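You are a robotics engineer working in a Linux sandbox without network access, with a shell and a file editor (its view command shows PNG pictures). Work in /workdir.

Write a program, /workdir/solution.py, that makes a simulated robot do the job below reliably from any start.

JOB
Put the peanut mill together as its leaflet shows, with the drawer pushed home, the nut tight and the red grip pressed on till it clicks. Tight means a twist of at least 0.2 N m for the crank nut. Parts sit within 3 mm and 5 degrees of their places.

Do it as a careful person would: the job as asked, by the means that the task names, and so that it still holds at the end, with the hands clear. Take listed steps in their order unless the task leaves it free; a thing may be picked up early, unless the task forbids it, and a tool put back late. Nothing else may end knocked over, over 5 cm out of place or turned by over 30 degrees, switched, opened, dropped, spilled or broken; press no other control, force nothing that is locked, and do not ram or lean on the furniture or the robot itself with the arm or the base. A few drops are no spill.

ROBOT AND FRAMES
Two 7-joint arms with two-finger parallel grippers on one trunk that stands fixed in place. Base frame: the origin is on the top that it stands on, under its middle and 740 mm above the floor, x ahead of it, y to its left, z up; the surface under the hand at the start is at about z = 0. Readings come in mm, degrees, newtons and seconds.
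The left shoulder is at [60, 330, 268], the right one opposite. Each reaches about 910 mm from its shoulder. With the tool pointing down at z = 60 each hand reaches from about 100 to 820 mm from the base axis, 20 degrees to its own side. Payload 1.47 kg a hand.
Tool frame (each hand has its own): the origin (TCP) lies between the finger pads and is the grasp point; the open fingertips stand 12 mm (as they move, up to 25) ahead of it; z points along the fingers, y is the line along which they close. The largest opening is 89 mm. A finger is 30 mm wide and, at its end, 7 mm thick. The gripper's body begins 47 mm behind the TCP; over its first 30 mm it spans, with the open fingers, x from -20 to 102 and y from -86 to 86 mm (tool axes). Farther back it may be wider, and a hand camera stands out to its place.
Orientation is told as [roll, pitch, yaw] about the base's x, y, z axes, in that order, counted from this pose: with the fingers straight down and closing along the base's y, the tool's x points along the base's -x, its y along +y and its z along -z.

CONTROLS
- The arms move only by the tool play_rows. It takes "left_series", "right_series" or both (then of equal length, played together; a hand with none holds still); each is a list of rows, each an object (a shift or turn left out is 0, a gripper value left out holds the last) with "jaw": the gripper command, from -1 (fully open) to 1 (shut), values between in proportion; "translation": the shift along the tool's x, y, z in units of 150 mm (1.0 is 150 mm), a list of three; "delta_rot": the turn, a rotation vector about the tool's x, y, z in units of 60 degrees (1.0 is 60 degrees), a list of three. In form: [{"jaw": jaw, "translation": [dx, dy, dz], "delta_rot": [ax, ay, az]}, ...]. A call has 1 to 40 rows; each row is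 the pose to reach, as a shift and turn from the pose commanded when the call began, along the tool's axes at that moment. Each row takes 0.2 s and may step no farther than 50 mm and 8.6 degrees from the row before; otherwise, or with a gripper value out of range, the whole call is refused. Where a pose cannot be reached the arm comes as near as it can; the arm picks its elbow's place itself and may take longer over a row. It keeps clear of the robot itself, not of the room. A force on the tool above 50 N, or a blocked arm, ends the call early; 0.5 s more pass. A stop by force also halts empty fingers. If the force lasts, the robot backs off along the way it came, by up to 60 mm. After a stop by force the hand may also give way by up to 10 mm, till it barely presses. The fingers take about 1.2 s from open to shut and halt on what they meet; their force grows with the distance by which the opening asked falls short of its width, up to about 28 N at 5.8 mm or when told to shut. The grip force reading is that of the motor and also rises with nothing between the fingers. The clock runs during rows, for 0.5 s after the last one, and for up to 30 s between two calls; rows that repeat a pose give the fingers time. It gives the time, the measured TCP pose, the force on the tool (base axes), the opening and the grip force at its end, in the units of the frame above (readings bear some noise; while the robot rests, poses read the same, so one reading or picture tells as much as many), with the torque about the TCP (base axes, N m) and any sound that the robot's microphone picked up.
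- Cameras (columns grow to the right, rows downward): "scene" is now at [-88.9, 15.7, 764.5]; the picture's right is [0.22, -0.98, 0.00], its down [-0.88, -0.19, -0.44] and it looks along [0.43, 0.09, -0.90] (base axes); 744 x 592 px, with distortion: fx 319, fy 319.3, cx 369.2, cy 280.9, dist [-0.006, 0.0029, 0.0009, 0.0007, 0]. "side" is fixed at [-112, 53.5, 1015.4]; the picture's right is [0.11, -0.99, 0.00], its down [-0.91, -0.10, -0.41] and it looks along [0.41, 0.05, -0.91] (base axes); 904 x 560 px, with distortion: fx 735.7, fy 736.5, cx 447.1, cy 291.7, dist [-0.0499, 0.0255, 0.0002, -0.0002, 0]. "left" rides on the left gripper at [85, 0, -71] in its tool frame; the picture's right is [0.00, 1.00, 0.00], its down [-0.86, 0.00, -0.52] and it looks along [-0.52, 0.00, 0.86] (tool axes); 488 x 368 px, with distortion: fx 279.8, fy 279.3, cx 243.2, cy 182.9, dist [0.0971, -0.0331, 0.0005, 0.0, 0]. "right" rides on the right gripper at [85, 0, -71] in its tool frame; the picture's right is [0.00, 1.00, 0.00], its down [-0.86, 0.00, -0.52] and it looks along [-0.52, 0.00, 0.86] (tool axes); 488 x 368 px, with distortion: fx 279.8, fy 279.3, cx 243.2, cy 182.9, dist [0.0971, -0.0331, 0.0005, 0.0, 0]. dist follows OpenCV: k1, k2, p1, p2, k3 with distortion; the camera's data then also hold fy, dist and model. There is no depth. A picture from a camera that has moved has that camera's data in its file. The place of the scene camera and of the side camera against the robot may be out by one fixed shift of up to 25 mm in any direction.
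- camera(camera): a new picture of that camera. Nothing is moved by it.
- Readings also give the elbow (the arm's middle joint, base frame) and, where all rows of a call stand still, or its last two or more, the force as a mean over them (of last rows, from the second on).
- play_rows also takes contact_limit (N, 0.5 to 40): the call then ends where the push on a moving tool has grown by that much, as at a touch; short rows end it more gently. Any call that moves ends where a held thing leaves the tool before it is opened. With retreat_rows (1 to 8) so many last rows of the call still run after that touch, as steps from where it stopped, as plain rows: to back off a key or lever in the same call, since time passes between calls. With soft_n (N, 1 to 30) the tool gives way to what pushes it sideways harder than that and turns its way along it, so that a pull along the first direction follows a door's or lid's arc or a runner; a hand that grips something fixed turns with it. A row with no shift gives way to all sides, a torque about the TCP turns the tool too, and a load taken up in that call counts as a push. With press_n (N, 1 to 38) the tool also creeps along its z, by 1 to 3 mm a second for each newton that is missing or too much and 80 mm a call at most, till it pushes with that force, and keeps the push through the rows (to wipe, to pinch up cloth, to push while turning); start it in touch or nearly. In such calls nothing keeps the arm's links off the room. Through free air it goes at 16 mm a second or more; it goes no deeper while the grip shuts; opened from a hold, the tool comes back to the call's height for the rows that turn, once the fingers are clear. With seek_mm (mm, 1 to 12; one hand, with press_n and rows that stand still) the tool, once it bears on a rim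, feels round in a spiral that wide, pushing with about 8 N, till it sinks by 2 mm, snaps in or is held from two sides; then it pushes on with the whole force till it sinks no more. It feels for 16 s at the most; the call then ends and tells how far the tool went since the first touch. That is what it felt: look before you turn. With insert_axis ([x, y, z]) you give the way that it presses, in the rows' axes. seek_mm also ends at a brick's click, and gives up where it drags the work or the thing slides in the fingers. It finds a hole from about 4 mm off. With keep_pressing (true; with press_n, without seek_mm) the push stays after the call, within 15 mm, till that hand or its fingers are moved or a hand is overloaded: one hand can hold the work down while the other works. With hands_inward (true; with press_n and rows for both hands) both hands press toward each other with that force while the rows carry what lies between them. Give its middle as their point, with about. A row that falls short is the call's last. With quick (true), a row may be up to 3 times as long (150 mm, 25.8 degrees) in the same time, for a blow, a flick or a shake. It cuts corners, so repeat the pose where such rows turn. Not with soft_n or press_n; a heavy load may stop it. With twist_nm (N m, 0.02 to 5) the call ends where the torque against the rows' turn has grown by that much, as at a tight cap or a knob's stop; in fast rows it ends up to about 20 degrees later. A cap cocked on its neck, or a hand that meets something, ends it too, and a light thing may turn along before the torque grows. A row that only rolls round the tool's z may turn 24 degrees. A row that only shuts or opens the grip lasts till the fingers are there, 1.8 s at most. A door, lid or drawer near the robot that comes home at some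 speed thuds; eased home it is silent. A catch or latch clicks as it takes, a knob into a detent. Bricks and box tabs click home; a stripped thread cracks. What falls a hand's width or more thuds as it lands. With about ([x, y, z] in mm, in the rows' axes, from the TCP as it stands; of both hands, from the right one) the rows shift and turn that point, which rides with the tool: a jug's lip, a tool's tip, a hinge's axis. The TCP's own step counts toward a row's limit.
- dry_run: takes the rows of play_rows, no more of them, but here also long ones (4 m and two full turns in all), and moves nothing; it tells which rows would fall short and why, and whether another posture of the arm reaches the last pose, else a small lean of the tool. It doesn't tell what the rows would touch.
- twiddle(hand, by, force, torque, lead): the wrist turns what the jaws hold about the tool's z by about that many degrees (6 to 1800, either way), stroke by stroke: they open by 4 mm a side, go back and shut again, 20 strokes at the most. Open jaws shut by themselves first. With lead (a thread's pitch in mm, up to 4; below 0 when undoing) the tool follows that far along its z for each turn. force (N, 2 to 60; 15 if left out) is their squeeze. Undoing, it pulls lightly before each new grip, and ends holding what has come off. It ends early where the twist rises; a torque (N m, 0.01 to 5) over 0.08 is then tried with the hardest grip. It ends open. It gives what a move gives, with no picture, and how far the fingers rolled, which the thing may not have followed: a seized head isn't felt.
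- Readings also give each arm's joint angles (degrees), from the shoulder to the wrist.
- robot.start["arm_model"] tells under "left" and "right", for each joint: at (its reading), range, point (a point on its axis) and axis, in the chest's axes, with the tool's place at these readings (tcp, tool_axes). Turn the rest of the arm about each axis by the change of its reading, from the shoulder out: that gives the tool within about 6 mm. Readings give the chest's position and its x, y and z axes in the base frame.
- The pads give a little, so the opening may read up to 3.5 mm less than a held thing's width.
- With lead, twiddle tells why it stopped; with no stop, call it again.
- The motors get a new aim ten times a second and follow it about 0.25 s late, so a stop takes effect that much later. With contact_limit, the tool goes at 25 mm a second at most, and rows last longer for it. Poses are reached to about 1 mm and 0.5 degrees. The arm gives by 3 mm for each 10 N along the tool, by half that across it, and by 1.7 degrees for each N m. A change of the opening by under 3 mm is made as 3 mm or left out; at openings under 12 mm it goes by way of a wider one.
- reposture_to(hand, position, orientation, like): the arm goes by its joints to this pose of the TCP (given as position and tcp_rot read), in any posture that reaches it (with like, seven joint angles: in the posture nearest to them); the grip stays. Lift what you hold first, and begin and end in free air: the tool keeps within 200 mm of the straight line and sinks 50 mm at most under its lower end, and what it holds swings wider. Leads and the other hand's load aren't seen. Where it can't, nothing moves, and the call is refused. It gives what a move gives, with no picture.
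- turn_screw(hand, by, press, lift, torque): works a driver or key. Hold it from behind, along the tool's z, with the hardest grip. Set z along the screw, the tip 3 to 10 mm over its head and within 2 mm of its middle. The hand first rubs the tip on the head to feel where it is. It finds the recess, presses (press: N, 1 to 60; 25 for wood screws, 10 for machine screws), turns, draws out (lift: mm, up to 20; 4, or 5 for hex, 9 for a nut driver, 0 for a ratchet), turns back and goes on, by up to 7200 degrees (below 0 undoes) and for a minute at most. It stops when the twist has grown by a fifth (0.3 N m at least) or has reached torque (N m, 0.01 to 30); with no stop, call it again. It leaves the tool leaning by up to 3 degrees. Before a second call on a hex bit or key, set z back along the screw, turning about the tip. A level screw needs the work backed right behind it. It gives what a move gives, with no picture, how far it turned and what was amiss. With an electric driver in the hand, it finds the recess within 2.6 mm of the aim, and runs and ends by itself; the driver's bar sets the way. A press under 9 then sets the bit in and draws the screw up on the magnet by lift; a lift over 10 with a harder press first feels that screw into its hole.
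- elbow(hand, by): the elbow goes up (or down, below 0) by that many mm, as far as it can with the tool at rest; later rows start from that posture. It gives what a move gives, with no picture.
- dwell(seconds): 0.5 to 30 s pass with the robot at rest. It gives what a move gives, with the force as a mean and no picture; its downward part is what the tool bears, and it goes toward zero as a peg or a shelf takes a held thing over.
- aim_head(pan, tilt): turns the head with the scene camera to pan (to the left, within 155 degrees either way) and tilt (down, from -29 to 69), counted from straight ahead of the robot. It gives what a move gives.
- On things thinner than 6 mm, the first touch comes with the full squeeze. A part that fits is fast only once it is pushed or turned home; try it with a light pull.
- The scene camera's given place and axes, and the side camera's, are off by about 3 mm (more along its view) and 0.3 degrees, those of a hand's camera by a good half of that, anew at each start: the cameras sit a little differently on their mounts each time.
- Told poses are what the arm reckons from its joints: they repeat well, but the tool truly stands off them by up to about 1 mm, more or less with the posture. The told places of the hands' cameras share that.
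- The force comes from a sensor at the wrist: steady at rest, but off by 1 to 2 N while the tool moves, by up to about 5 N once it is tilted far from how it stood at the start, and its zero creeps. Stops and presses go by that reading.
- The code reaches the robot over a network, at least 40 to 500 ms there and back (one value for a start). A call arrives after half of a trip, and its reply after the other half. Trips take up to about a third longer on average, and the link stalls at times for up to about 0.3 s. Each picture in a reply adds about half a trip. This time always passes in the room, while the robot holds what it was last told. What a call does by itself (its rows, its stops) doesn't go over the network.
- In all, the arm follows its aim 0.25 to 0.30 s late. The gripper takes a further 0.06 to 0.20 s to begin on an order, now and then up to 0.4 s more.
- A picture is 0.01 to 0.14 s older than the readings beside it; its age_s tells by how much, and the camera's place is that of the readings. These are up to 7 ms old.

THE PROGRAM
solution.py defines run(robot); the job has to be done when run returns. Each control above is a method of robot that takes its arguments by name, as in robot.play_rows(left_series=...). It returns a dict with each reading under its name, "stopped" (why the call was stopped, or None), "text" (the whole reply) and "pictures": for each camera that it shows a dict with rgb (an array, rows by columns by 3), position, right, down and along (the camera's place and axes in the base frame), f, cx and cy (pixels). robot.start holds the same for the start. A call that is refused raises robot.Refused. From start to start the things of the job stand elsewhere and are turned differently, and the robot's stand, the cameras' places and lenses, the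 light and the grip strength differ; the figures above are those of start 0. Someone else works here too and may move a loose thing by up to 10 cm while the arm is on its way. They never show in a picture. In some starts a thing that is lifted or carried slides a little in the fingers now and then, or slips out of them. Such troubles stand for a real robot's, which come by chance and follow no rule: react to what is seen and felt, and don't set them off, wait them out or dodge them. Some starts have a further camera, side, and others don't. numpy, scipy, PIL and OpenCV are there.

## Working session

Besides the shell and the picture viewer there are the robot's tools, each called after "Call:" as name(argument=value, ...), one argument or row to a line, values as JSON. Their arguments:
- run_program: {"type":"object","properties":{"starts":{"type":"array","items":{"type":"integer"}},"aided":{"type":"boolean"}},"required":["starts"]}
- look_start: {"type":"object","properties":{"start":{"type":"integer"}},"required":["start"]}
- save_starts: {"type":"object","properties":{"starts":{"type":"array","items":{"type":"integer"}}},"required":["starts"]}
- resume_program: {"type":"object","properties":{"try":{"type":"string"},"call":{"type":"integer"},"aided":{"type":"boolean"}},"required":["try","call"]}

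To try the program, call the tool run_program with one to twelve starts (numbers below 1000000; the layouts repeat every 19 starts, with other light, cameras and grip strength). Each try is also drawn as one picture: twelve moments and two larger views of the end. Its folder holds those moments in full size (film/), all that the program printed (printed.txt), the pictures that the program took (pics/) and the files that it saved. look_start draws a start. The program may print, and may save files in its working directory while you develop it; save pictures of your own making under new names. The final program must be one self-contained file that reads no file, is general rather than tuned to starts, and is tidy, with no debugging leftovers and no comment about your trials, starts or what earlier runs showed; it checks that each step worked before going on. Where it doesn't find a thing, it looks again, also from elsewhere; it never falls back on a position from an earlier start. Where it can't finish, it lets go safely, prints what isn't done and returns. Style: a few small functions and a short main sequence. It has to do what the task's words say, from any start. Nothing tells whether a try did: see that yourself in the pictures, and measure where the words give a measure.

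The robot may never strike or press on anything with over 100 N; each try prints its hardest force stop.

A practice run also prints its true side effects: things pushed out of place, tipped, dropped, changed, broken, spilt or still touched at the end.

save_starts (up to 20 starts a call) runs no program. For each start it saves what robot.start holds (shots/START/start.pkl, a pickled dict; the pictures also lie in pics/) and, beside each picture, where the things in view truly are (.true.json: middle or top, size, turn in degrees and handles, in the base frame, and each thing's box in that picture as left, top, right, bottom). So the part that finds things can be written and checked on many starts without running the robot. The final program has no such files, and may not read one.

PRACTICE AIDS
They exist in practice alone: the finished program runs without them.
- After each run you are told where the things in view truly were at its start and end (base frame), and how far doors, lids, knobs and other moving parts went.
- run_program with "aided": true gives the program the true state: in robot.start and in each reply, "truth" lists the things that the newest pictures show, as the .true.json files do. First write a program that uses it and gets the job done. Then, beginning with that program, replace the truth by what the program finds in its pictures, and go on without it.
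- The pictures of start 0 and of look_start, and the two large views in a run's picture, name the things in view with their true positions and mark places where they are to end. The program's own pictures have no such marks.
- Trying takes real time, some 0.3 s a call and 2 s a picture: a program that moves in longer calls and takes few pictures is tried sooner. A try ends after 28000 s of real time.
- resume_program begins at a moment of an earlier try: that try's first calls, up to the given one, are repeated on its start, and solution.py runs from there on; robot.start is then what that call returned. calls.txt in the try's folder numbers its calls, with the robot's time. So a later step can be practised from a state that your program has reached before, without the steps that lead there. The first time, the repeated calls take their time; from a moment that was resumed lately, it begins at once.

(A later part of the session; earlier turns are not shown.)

```bash
cd /workdir/runs; s(){ echo "== $1"; awk -v a=$2 -v b=$3 '$1>=a && $1<=b' 039_start$1/log.txt | grep -v "confirm [a-z]* 0.[3-9]" | sed 's/  */ /g' | cut -c1-125; }; s 62 290 382 | head -40; s 70 118 131; s 71 345 362; s 73 470 480
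```

```text
== 62
290 hold ring 0.49 290 [ 2. -0.1 -1. ] [ 0. 8. -1.]
292 touch ring h 73.9 miss [ 0. -0.1 -0.2] F [-0.4 1. 0.1]
294 sunk h 73.4 [-0.4 0.7 0.9]
296 hold ring 0.42 296 [ 1. 0.3 -0.4] [0. 4. 0.]
300 touch ring h 74.5 miss [-0.4 0.7 14.5] F [-0.4 0.3 -1.4]
301 sunk h 74.0 [-0.6 0.8 0.6]
303 hold ring 0.56 303 [ 0.4 0.1 -0.4] [ 0. 4. -0.]
307 touch ring h 76.1 miss [-1. 0.4 16.1] F [-0.2 0.5 -1.1]
308 sunk h 75.4 [-0.1 0.2 0.2]
310 hold ring 0.49 310 [ 0.9 0.2 -0.5] [0. 4. 0.]
314 touch ring h 76.4 miss [ 0.5 -0.6 16.4] F [-0.3 0.2 -1. ]
315 sunk h 76.2 [-0.2 0.2 -1. ]
317 hold ring 0.45 317 [-0.5 0. -0.4] [ 0. 0. -0.]
321 touch ring h 76.8 miss [ 0.7 0.3 16.8] F [0.5 0.3 0.7]
323 sunk h 76.4 [0.1 0.1 1.8]
324 hold ring 0.52 324 [ 0.4 0.2 -0.3] [-0. 1. 0.]
329 touch ring h 76.9 miss [ 0.4 -0.3 16.9] F [ 1. -0.6 1. ]
330 STOP left play_rows stopped in row 5 (left hand): the force on the tool passed its limit at 50 N (the readings are from a
330 sunk h 76.8 [ 0. 0. -0.7]
332 hold ring 0.47 332 [-0.3 -0. 1.1] [-0. 2. 0.]
336 touch ring h 76.7 miss [ 0.6 0.4 16.7] F [ 0.2 -0.3 -0.3]
337 sunk h 76.6 [-0.2 0.2 0.1]
339 hold ring 0.52 339 [-2.4 -0.1 1.1] [-0. -1. 0.]
343 touch ring h 77.7 miss [ 0.6 -0.8 17.7] F [0.1 0.8 0.4]
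345 STOP left play_rows stopped in row 4 (left hand): the force on the tool passed its limit at 50 N (the readings are from a
345 sunk h 76.8 [-0.4 0.3 -0.4]
347 hold ring 0.58 347 [-0.1 -0.2 0.6] [-0. 0. 0.]
350 touch ring h 76.7 miss [ 0. -0. 16.7] F [-0.2 0.2 1. ]
352 sunk h 76.7 [-0.2 0.1 1. ]
354 hold ring 0.54 354 [-0.3 -0.4 0.2] [ 0. -0. -0.]
358 touch ring h 76.7 miss [-0.2 -0.7 16.7] F [-0.3 0.3 1. ]
359 sunk h 76.7 [-0.3 0.3 1. ]
361 hold ring 0.51 361 [-0.3 -0. 0.1] [-0. -0. 0.]
365 touch ring h 76.9 miss [-0. 0.2 16.9] F [0. 0.1 0.9]
366 sunk h 76.8 [0.1 0.1 0.9]
368 hold ring 0.58 368 [-0.2 -0. 0.1] [-0. -0. 0.]
372 touch ring h 76.6 miss [ 0.4 0.1 16.6] F [-0.3 -0.1 1. ]
374 sunk h 76.6 [-0.4 0. 1.2]
376 hold ring 0.56 376 [0.2 0.2 0.1] [ 0. 0. -0.]
== 70
127 width 71.3 72
129 STOP right play_rows stopped in row 6 (right hand): the force on the tool passed its limit at 50 N (the readings are from
129 touch body h -0.3 miss [-14.5 -0.9 -0.3] F [ 1.3 -0.3 0.2]
== 71
345 touch ring h 72.5 miss [ 0.2 0.3 12.5] F [ 0.4 0.1 -1.5]
346 sunk h 71.9 [ 0.4 0.1 -1.3]
349 hold ring 0.47 349 [-0. 0.2 0.3] [-0. 2. -0.]
354 touch ring h 65.9 miss [-0.8 -0.6 5.9] F [ 0. 0.8 -1.2]
356 sunk h 65.2 [-0.2 1.1 0.7]
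357 STOP left play_rows stopped in row 1 (left hand): the force on the tool passed its limit at 50 N (the readings are from a
360 DONE ring True real 1097
360 TRUE body (395 -13 12.0 t0 y44) drawer(1 -20 12.5 t0 y-0) ring(1 -1 66.0 t0 y57)
== 73
474 touch ring h 72.6 miss [-0.3 -0.1 12.6] F [ 0.5 0.6 -2. ]
476 STOP left play_rows stopped in row 8 (left hand): the force on the tool passed its limit at 50 N (the readings are from a
478 STOP left play_rows stopped in row 3 (left hand): the force on the tool passed its limit at 50 N (the readings are from a
478 sunk h 67.0 [-0.2 -0.3 -2.2]
```

```bash
cd /workdir/runs; for r in 039_*; do echo "$r: $(awk '/clasp ring/{printf "| %s %s ", $4,$6; n=0} /hold ring/&&n<3{h=$0; sub(/.*\] \[/,"",h); split(h,a," "); if(a[2]+0>3||a[2]+0<-3) printf "p%d ",a[2]} /touch ring/&&n<6{printf "%s", $5; n++} /sunk/&&n>0&&n<6&&!s{printf ">%s ", $4} /DONE ring/{s=1}' $r/log.txt)"; done | cut -c1-330; awk '$1>=255 && $1<=292' 039_start62/log.txt | sed 's/  */ /g' | cut -c1-110
```

```text
039_start60: | left 0/0 72.1>70.9 72.8>71.5 p4 71.8>71.3 71.7>72.4 72.8>71.3 72.6| left 0/0 | right 0/0 | right 0/0 64.0>64.0 
039_start62: | left 0/0 72.9>71.7 p5 73.6>71.4 p7 74.4>72.1 73.3>71.1 73.9>73.4 74.5| left 0/0 72.3>71.8 p4 74.2>73.6 74.1>73.9 66.5>66.6 
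039_start64: | left 0/0 71.5>69.4 p6 73.1>72.9 72.8>72.4 72.2>71.6 71.8>71.6 72.7
039_start65: | right 17/0 | right 0/0 72.4>68.7 
039_start67: | right 0/0 -1.7| left 0/0 64.3>64.3 
039_start68: | right 0/0 | right 0/0 65.5>65.4 
039_start69: | left 10/15 73.6>72.4 p5 68.5>66.3 
039_start70: | left 0/0 | left 0/0 -2.4| right 0/0 71.5>69.5 p7 72.9>71.8 p4 73.1>71.5 72.2>70.2 69.4>69.5 73.3| right 0/0 64.5>64.5 
039_start71: | left 0/0 72.3>71.1 p6 72.9>71.5 p6 72.5>71.9 65.9>65.2 
039_start72: | left 0/0 72.1>71.3 72.3>70.9 p7 74.0>71.9 67.0>66.9 
039_start73: | left 30/15 -1.0| left 0/0 71.7>71.2 p6 72.9>73.0 73.1>72.7 72.9>72.6 72.6>72.1 73.0
039_start75: | left 15/15 | left 0/0 72.0>71.1 73.8>71.7 p7 72.8>71.8 71.9>71.0 72.5>71.8 74.5| left 0/0 | right 0/0 73.2>72.8 75.1>73.6 p6 74.5>72.0 74.7>74.2 75.3>73.1 75.1
255 hold ring 0.48 255 [ 0.3 -0.1 0.2] [-1. 0. 0.]
255 confirm body 0.54 [ 0.3 -0.5 -0. ]
260 touch ring h 72.9 miss [-0.2 0.4 12.9] F [ 0. 0.1 -1.5]
261 sunk h 71.7 [ 0.1 0.2 -1.4]
263 hold ring 0.47 263 [0.4 0.1 0.4] [-0. 5. 0.]
263 confirm body 0.59 [ 0.1 0.2 -0.1]
267 touch ring h 73.6 miss [-0.5 0.6 13.6] F [-0.2 0.2 -1.5]
270 sunk h 71.4 [-0.5 0. -1.1]
272 hold ring 0.47 272 [1. 0. 0.1] [ 1. 7. -0.]
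272 confirm body 0.51 [-0.3 -0.1 -0.2]
275 touch ring h 74.4 miss [ 0.8 -0.1 14.4] F [ 0. 0.3 -1.4]
279 sunk h 72.1 [-1. -0.1 -0.1]
280 hold ring 0.47 280 [ 1.7 -0.1 -1.1] [ 0. 9. -0.]
280 confirm body 0.47 [-0.4 -0.1 -0.1]
285 touch ring h 73.3 miss [-0.5 0.1 13.3] F [-0.1 0.1 -1.4]
288 sunk h 71.1 [-0.8 0.1 -1.3]
290 hold ring 0.49 290 [ 2. -0.1 -1. ] [ 0. 8. -1.]
290 confirm body 0.43 [-0.3 -0.2 -0. ]
292 touch ring h 73.9 miss [ 0. -0.1 -0.2] F [-0.4 1. 0.1]
```

```bash
cd /workdir; wc -l src/*.py; ls dev; ls runs | tail -30
```

```text
  196 src/a_geo.py
   47 src/b_parts.py
  150 src/c_vis.py
  299 src/d_arm.py
   74 src/e_cell.py
  187 src/f_find.py
  231 src/g_plan.py
  216 src/h_steps.py
  233 src/i_crank.py
  112 src/j_main.py
 1745 total
base.py
build.sh
cell0.py
dbg.py
dims.py
ed.py
f2.py
f3.py
f4.py
f5.py
fing.py
fingE.pkl
fingE2.pkl
fit1.pkl
geo.py
kin.py
l.sh
lib0.py
live.py
live.sh
mock.py
mont.py
p.sh
show.py
t1.py
t10.py
t11.py
t12.py
t2.py
t3.py
t4.py
t5.py
t6.py
t7.py
t8.py
t9.py
truth.py
v.sh
vis.py
x1.py
x2.py
x3.py
x_self.py
x_survey.py
026_start9
027_start9
028_start9
029_start9
030_start9
031_start9
032_start9
033_start1
034_start1
035_start1
036_start38
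036_start40
036_start42
036_start44
036_start51
036_start55
037_start38
038_start38
039_start60
039_start62
039_start64
039_start65
039_start67
039_start68
039_start69
039_start70
039_start71
039_start72
039_start73
039_start75
```

```bash
cd /workdir; cat src/a_geo.py src/b_parts.py src/c_vis.py
```

```text
"""Assembles the peanut mill: drawer, ring, spindle, hopper, guide, crank, nut, grip.

Lengths are in mm, angles in degrees, poses are 4x4 matrices. Parts are found by fitting
the edges of their shapes to the hand cameras' pictures.
"""
import contextlib
import functools
import itertools

import cv2
import numpy as np
from scipy.sparse.csgraph import dijkstra
from scipy.spatial.transform import Rotation

# ---------------------------------------------------------------- geometry

EYE = np.eye(4)
UP = np.array([0.0, 0.0, 1.0])
DOWN = np.diag([-1.0, 1.0, -1.0, 1.0])
inv = np.linalg.inv


class Trouble(Exception):
    """A step did not go as planned."""


class Again(Trouble):
    """Nothing was touched, but the plan has to be made anew."""


def norm(v):
    return np.linalg.norm(v, axis=-1)


def unit(v):
    return v / (norm(v)[..., None] + 1e-12)


def shift(x=0.0, y=0.0, z=0.0):
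    T = np.eye(4)
    T[:3, 3] = x, y, z
    return T


def turn(x=0.0, y=0.0, z=0.0):
    """The turn by a rotation vector."""
    T = np.eye(4)
    T[:3, :3] = cv2.Rodrigues(np.radians([x, y, z]))[0]
    return T


def apply(T, points):
    return np.asarray(points) @ T[:3, :3].T + T[:3, 3]


def about(point, T):
    """The move T, made about the point."""
    return shift(*point) @ T @ shift(*-np.array(point))


def turn_of(T):
    return Rotation.from_matrix(T[..., :3, :3]).as_rotvec(degrees=True)


def tilt_of(T):
    return np.degrees(np.arccos(np.clip(T[2, 2], -1, 1)))


def heading(v):
    return np.degrees(np.arctan2(v[1], v[0]))


def wrap(angle, period=360):
    return (angle + period / 2) % period - period / 2


def flat(x, y, z, yaw=0.0):
    return shift(x, y, z) @ turn(z=yaw)


class Box:
    def __init__(self, x, y, z, at=EYE):
        self.lo, self.hi = np.array([x, y, z], float).T
        self.at, self.back = at, inv(at)
        points, ways = [], []
        for k in range(3):
            n = max(1, int((self.hi[k] - self.lo[k]) / 2.5))
            along = self.lo[k] + (np.arange(n) + 0.5) / n * (self.hi[k] - self.lo[k])
            for corner in itertools.product(*[r for j, r in enumerate((x, y, z)) if j != k]):
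                points.append(np.insert(np.tile(np.array(corner, float), (n, 1)), k, along, 1))
                ways.append(np.tile(EYE[k, :3], (n, 1)))
        self.points, self.ways = np.vstack(points), np.vstack(ways)

    def gap(self, points):
        q = np.abs(points - (self.lo + self.hi) / 2) - (self.hi - self.lo) / 2
        return norm(np.maximum(q, 0)) + np.minimum(q.max(-1), 0)

    def edges(self, eye):
        return self.points, self.ways


class Lathe:
    """A solid of revolution about z; the profile (r, z) runs counter-clockwise."""

    def __init__(self, *profile, at=EYE):
        self.profile = np.array(profile, float)
        self.at, self.back = at, inv(at)
        points, ways = [], []
        for r, z in self.profile[self.profile[:, 0] > 0]:
            a = np.linspace(0, 2 * np.pi, max(16, int(2.5 * r)), endpoint=False)
            points.append(np.c_[r * np.cos(a), r * np.sin(a), 0 * a + z])
            ways.append(np.c_[-np.sin(a), np.cos(a), 0 * a])
        self.points, self.ways = np.vstack(points), np.vstack(ways)
        self.lo = np.array([0, self.profile[:, 1].min() - 30])
        solid = np.zeros(np.ceil((self.profile.max(0) + 30 - self.lo) * 8).astype(int)[::-1], np.uint8)
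        cv2.fillPoly(solid, [np.round((self.profile - self.lo) * 8).astype(np.int32)], 1)
        outside, inside = (cv2.distanceTransform(m, cv2.DIST_L2, 5) for m in (1 - solid, solid))
        self.table = (outside - inside) / 8

    def gap(self, points):
        q = (np.stack([np.hypot(points[..., 0], points[..., 1]), points[..., 2]], -1) - self.lo) * 8
        k = np.clip(q, 0, np.array(self.table.shape[::-1]) - 1)
        cell = np.round(k).astype(int)
        return self.table[cell[..., 1], cell[..., 0]] + norm(q - k) / 8

    def edges(self, eye):
        """The rims, and the outline of each outer face as seen from the eye."""
        points, ways = [self.points], [self.ways]
        far, towards = np.hypot(*eye[:2]) + 1e-9, np.arctan2(eye[1], eye[0])
        for a, b in zip(self.profile, np.roll(self.profile, -1, 0)):
            dr, dz = b - a
            cos = (a[0] + dr / dz * (eye[2] - a[1])) / far if dz > 0.5 else 1
            if abs(cos) < 1:
                n = max(1, int(norm(b - a) / 2))
                line = a + (b - a) * (np.arange(n)[:, None] + 0.5) / n
                for t in towards + np.arccos(cos), towards - np.arccos(cos):
                    plane = np.array([[np.cos(t), np.sin(t), 0], [0, 0, 1]])
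                    points.append(line @ plane)
                    ways.append(np.tile(unit(b - a) @ plane, (n, 1)))
        return np.vstack(points), np.vstack(ways)


class Lines:
    """Bare edges, each given by its two ends."""
    at = back = EYE

    def __init__(self, ends):
        lines = [np.linspace(a, b, 3 + int(norm(b - a) / 1.5)) for a, b in np.array(ends)]
        self.points, self.ways = np.vstack(lines), np.vstack([unit(np.gradient(line, axis=0)) for line in lines])

    def gap(self, points):
        return np.ones(points.shape[:-1])

    def edges(self, eye):
        return self.points, self.ways


def tube(inner, outer, z0, z1, at=EYE):
    return Lathe((inner, z0), (outer, z0), (outer, z1), (inner, z1), at=at)


class Shape:
    SIGHT = np.cumsum(np.minimum(1.0 + 0.2 * np.arange(55), 2.8))

    def __init__(self, *solids):
        self.solids, self.seen = solids, {}
        for box in (s for s in solids if isinstance(s, Box)):
            corners = 0.5 * np.array(list(itertools.product((-1, 1), repeat=3))) * (1 - box.ways[:, None])
            sharp = (self.gap(apply(box.at, box.points[:, None] + corners)) < 0).sum(1) % 4 > 0
            box.points, box.ways = box.points[sharp], box.ways[sharp]
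        points = np.vstack([apply(s.at, s.points) for s in solids])
        self.middle = (points.min(0) + points.max(0)) / 2
        self.radius = norm(points - self.middle).max()
        self.hull = points[np.unique(np.round(points / 9), axis=0, return_index=True)[1]]
        self.points = points

    def gap(self, points):
        return np.min([s.gap(apply(s.back, points)) for s in self.solids], 0)

    def hides(self, points, eye, depth=0.3):
        return (self.gap(points[:, None] + unit(eye - points)[:, None] * self.SIGHT[:, None]) < -depth).any(1)

    def edges(self, eye, every=1):
        """Points on the edges that the eye sees, and the edges' directions there."""
        found = [(s, *s.edges(apply(s.back, eye))) for s in self.solids]
        points = np.vstack([apply(s.at, p) for s, p, _ in found])[::every]
        ways = np.vstack([w @ s.at[:3, :3].T for s, _, w in found])[::every]
        seen = ~self.hides(points, eye)
        return points[seen], ways[seen]

    def sketch(self, eye):
        """A few of the edges, as seen from about the eye's direction."""
        key = tuple(np.round(6 * unit(eye - self.middle)))
        if key not in self.seen:
            self.seen[key] = self.edges(self.middle + 50 * np.array(key), 1 + len(self.points) // 110)
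        return self.seen[key]


# ---------------------------------------------------------------- the parts (z up when assembled)

SHAPES = {
    "body": Shape(Box((-70, 70), (-70, 70), (0, 11.3)), Box((-50, -29.2), (-50, 50), (11.3, 56)),
                  Box((29.2, 50), (-50, 50), (11.3, 56)), Box((-50, 50), (42, 50), (11.3, 56)),
                  Box((-50, 50), (-50, 50), (56, 66)), tube(26.7, 36, 66, 76), tube(0, 18.1, 65, 66),
                  tube(4.8, 8.8, 65, 66.4)),
    "hopper": Shape(Lathe((26.8, 0), (30.8, 0), (30.8, 12.8), (50, 46.6), (50, 56), (47.3, 56), (47.3, 46.8), (26.8, 12.8))),
    "guide": Shape(Lathe((50.8, 0), (54.6, 0), (54.6, 10.5), (43.7, 10.5), (43.7, 7), (50.8, 7)), tube(7.6, 11.6, 7, 20.7),
                   *[Box((-3.7, 3.7), (11, 44), (7, 10.5), turn(z=a)) for a in (0, 120, 240)]),
    "drawer": Shape(Box((-27.5, -24.5), (-31, 58), (0, 39.7)), Box((24.5, 27.5), (-31, 58), (0, 39.7)),
                    Box((-27.5, 27.5), (55, 58), (0, 39.7)), Box((-27.5, 27.5), (-31, 58), (0, 3)),
                    Box((-35, 35), (-38, -31), (0, 43)),
                    Lathe((0, 38), (3.9, 38), (3.9, 49.3), (8.8, 49.3), (8.8, 56.5), (0, 56.5), at=shift(z=22) @ turn(90))),
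    "ring": Shape(tube(18.9, 26, 0, 22)),
    "stand": Shape(tube(4.8, 18, 0, 11)),
    "crank": Shape(tube(4.6, 11.1, 0, 12.4), Box((9, 78.5), (-7.1, 7.1), (0, 8.4)), tube(0, 3.6, 8.4, 24, shift(69.5))),
    "spindle": Shape(Lathe((0, 0), (4, 0), (4, 9.5), (16, 9.5), (7.5, 34), (6, 34), (6, 90.7), (4.7, 90.7), (4.7, 101),
                           (2.6, 101), (2.6, 113), (0, 113))),
    "grip": Shape(Lathe((3.8, 0), (10.6, 0), (10.6, 16.7), (13.9, 23.3), (13.9, 30.2), (7.7, 36), (0, 36), (0, 16), (3.8, 16))),
    "nut": Shape(Lathe((3.8, 0), (9, 0), (9, 4), (13.7, 4), (13.7, 14.2), (3.8, 14.2))),
    "board": Shape(Box((-170, 170), (-380, 380), (0, 12))),
}
BOARD_TOP = 12
ROUND = ("hopper", "ring", "stand", "spindle", "grip", "nut")
SYMMETRY = {"body": 90, "guide": 120, **dict.fromkeys(ROUND, 1)}
# The ways in which each thing can rest: turns from upright.
STANCES = {
    "body": [EYE], "stand": [EYE],
    "hopper": [EYE, turn(y=180), turn(y=68)],
    "guide": [EYE, turn(y=167)],
    "drawer": [EYE, turn(y=90), turn(y=-90), turn(y=180), turn(x=-90)],
    "ring": [EYE, turn(y=90)],
    "crank": [EYE, turn(x=90), turn(x=-90), turn(y=-9) @ turn(x=180)],
    "spindle": [EYE, turn(y=97)],
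    "grip": [turn(y=82), EYE, turn(y=180)],
    "nut": [EYE, turn(y=180), turn(y=90)],
}


def resting(name, stance):
    """The pose of a thing that rests on z = 0 with its middle over the origin."""
    shape = SHAPES[name]
    x, y, _ = apply(stance, shape.middle)
    return shift(-x, -y, -apply(stance, shape.points)[:, 2].min()) @ stance


# ---------------------------------------------------------------- seeing

COMPASS = np.array([f(np.radians(np.arange(0, 180, 15))) for f in (np.cos, np.sin)])


class View:
    """A picture, its camera and its colour gradients."""

    def __init__(self, picture, lens=EYE):
        self.rgb = picture["rgb"]
        self.told = shift(*picture["position"])
        self.told[:3, :3] = Rotation.from_matrix(np.array([picture[k] for k in ("right", "down", "along")]).T).as_matrix()
        self.T = self.told @ lens
        self.f = np.array([picture["f"], picture.get("fy", picture["f"])])
        self.centre, self.dist = np.array([picture["cx"], picture["cy"]]), picture.get("dist", np.zeros(5))
        self.size = np.array(self.rgb.shape[1::-1])
        image = self.rgb.astype(np.float32)
        sharp, level = cv2.GaussianBlur(image, (0, 0), 0.7), cv2.GaussianBlur(image, (0, 0), 5) + 25
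        self.slopes = [cv2.Scharr(sharp, -1, *d, scale=1 / 32) / level for d in ((1, 0), (0, 1))]
        self.shade = np.full(image.shape[:2], 1e4, np.float32)

    def project(self, points):
        local = (points - self.T[:3, 3]) @ self.T[:3, :3]
        x, y = (local[..., k] / np.maximum(local[..., 2], 1) for k in (0, 1))
        k1, k2, p1, p2, k3 = self.dist
        r2 = np.minimum(x * x + y * y, 2.2)
        g = 1 + r2 * (k1 + r2 * (k2 + r2 * k3))
        return np.stack([x * g + 2 * p1 * x * y + p2 * (r2 + 2 * x * x),
                         y * g + 2 * p2 * x * y + p1 * (r2 + 2 * y * y)], -1) * self.f + self.centre

    def depth(self, points):
        return (points - self.T[:3, 3]) @ self.T[:3, 2]

    def block(self, balls):
        """Notes where balls (x, y, z, radius) are in the way."""
        balls = balls[self.depth(balls[:, :3]) > balls[:, 3] + 10]
        balls = balls[np.argsort(-self.depth(balls[:, :3]))]
        for pixel, depth, radius in zip(self.project(balls[:, :3]), self.depth(balls[:, :3]), balls[:, 3]):
            cv2.circle(self.shade, [int(c) for c in pixel.round()], int(self.f[0] * radius / depth * 1.15 + 2), depth, -1)

    def shows(self, points):
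        pixels, depth = self.project(points), self.depth(points)
        u, v = np.moveaxis(np.clip(pixels, 0, self.size - 1).astype(int), -1, 0)
        return ((pixels > 3) & (pixels < self.size - 4)).all(-1) & (depth > 20) & (depth < self.shade[v, u])

    def outline(self, points, ways):
        """Pixels of edge points, their normals in the picture and the edge's length there per mm."""
        pixels = self.project(points)
        along = self.project(points + ways) - pixels
        return pixels, unit(along)[:, ::-1] * (1, -1), norm(along)

    def crossings(self, pixels, normals, reach):
        """The edges met along each normal: their distances and weights."""
        t = np.arange(-reach, reach + 0.1, 0.5)
        at = (pixels[:, None] + normals[:, None] * t[:, None]).astype(np.float32)
        gx, gy = (cv2.remap(g, at, None, cv2.INTER_CUBIC) for g in self.slopes)
        nx, ny = normals.T[..., None, None]
        across, along = norm(gx * nx + gy * ny), norm(gy * nx - gx * ny)[:, 1:-1]
        a, b, c = across[:, :-2], across[:, 1:-1], across[:, 2:]
        peak = (b > a) & (b >= c)
        weight = peak * b * b / (b * b + 0.05 ** 2) * np.exp(-(2 * along / (b + 1e-6)) ** 2)
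        return t[1:-1] + peak * 0.25 * (a - c) / np.minimum(a - 2 * b + c, -1e-9), weight

    def edge_maps(self, spread, known):
        """For 8 directions, how clearly an edge passes near each pixel; and which pixels are still unexplained."""
        gx, gy = self.slopes
        a, b = (gx * gx - gy * gy).sum(-1), 2 * (gx * gy).sum(-1)
        energy, angle = np.hypot(a, b), np.degrees(np.arctan2(b, a)) / 2
        disc = cv2.getStructuringElement(cv2.MORPH_ELLIPSE, (2 * spread + 1,) * 2)
        strength = energy / (energy + 0.035 ** 2)
        maps = np.array([cv2.dilate(strength * np.exp(-(wrap(angle - 22.5 * k, 180) / 22) ** 2), disc) for k in range(8)])
        usable = (self.shade > 5e3).astype(np.uint8)
        for shape, T in known:
            if (self.depth(apply(T, shape.hull)) > 20).all():
                cv2.fillConvexPoly(usable, cv2.convexHull(self.project(apply(T, shape.points)).astype(np.int32)), 0)
        usable[[0, -1]] = usable[:, [0, -1]] = 0
        usable = cv2.erode(usable, disc)
        return ((maps - 0.6 * maps.mean(0)) * usable).astype(np.float32), usable


def fit(shape, T, views, doubt=(3, 3, 3, 5, 5, 5), blur=3.0, axes=EYE, others=()):
    """Fits a shape's edges to the views, from the pose T on.

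    doubt tells how far off T may be along and about the axes, blur how far off its edges may look (mm).
    Returns the pose, the share of its edges that were found, and how many mm of edge were in view.
    """
    frame = shift(*apply(T, shape.middle)) @ turn(*turn_of(axes))
    start, stiffness, x = T, 1 / np.array(doubt, float) ** 2, np.zeros(6)
    for k, sigma in enumerate(np.geomspace(blur, 0.3, 8)):
        if k in (0, 4):
            sights = [(v, *visible_edges(shape, T, v, others)) for v in views]
            sights = [s for s in sights if len(s[1]) > 3]
        H, g, found, count = np.diag(stiffness), -stiffness * x, 0, 0
        for view, points, ways in sights:
            points = apply(T, points)
            pixels, normals, length = view.outline(points, ways @ T[:3, :3].T)
            scale = view.f[0] / view.depth(points).mean()
            wide = max(0.7, sigma * scale)
            t, weight = view.crossings(pixels, normals, int(2.5 * wide) + 2)
            weight *= np.exp(-0.5 * (t / wide) ** 2)
            miss, weight = (weight * t).sum(1) / (weight.sum(1) + 1e-9), weight.sum(1)
            size = np.minimum(length, 2)
            weight = size * weight / (weight + 0.3)
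            pull = np.stack([((view.project(points + a) - pixels) * normals).sum(1) for a in frame[:3, :3].T], 1)
            J = np.c_[pull, np.radians(np.cross(apply(inv(frame), points) - x[:3], pull))]
            H, g = H + J.T @ (J * weight[:, None]) / 4, g + J.T @ (weight * miss) / 4
            across = (normals @ COMPASS) ** 2
            found, count = found + (weight @ across / (size @ across + 1e-9)).min() * size.sum(), count + size.sum()
        x += np.linalg.solve(H, g)
        T = frame @ shift(*x[:3]) @ turn(*x[3:]) @ inv(frame) @ start
    return T, found / (count + 1e-9), count


def visible_edges(shape, T, view, others):
    if not view.shows(apply(T, shape.hull)).any():
        return (), ()
    eye = view.T[:3, 3]
    points, ways = shape.edges(apply(inv(T), eye))
    seen = view.shows(apply(T, points))
    for other, at in others:
        if norm(apply(at, other.middle) - apply(T, shape.middle)) < other.radius + shape.radius + 60:
            seen[seen] = ~other.hides(apply(inv(at) @ T, points[seen]), apply(inv(at), eye), 0)
    return points[seen], ways[seen]


def sweep(shape, rest, yaws, tiles, grid, views, maps):
    """Scores the shape, resting as given, at each yaw and at each grid point of each tile."""
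    scores = np.zeros((len(tiles), len(yaws), len(grid)))
    for i, tile in enumerate(tiles):
        poses = [flat(*tile, yaw) @ rest for yaw in yaws]
        total, count, full = np.zeros((3, len(yaws), len(grid)))
        for view, (strength, usable) in zip(views, maps):
            if (np.abs(view.project(apply(poses[0], shape.hull)) - view.size / 2) > view.size / 2).any(1).all():
                continue
            drawn = [(T, *shape.sketch(apply(inv(T), view.T[:3, 3]))) for T in poses]
            points, ways = np.vstack([apply(T, p) for T, p, _ in drawn]), np.vstack([w @ T[:3, :3].T for T, _, w in drawn])
            pixels, normals, _ = view.outline(points, ways)
            slide = np.stack([view.project(points + a) - pixels for a in EYE[:2, :3]], 2).astype(np.float32)
            at = pixels.astype(np.float32)[..., None] + slide @ grid.T + 0.5
            u, v = (np.clip(at[:, k], 0, view.size[k] - 1).astype(np.int32) for k in (0, 1))
            cell = v * view.size[0] + u
            kind = np.round(heading(normals.T) / 22.5).astype(np.int32) % 8 * usable.size
            starts = np.cumsum([0] + [len(p) for _, p, _ in drawn[:-1]])
            total += np.add.reduceat(strength.take(cell + kind[:, None]), starts)
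            count += np.add.reduceat(usable.take(cell), starts, dtype=np.int32)
            full = np.maximum(full, len(points) / len(yaws))
        scores[i] = total / (count + 0.7 * full + 1)
    return scores
```

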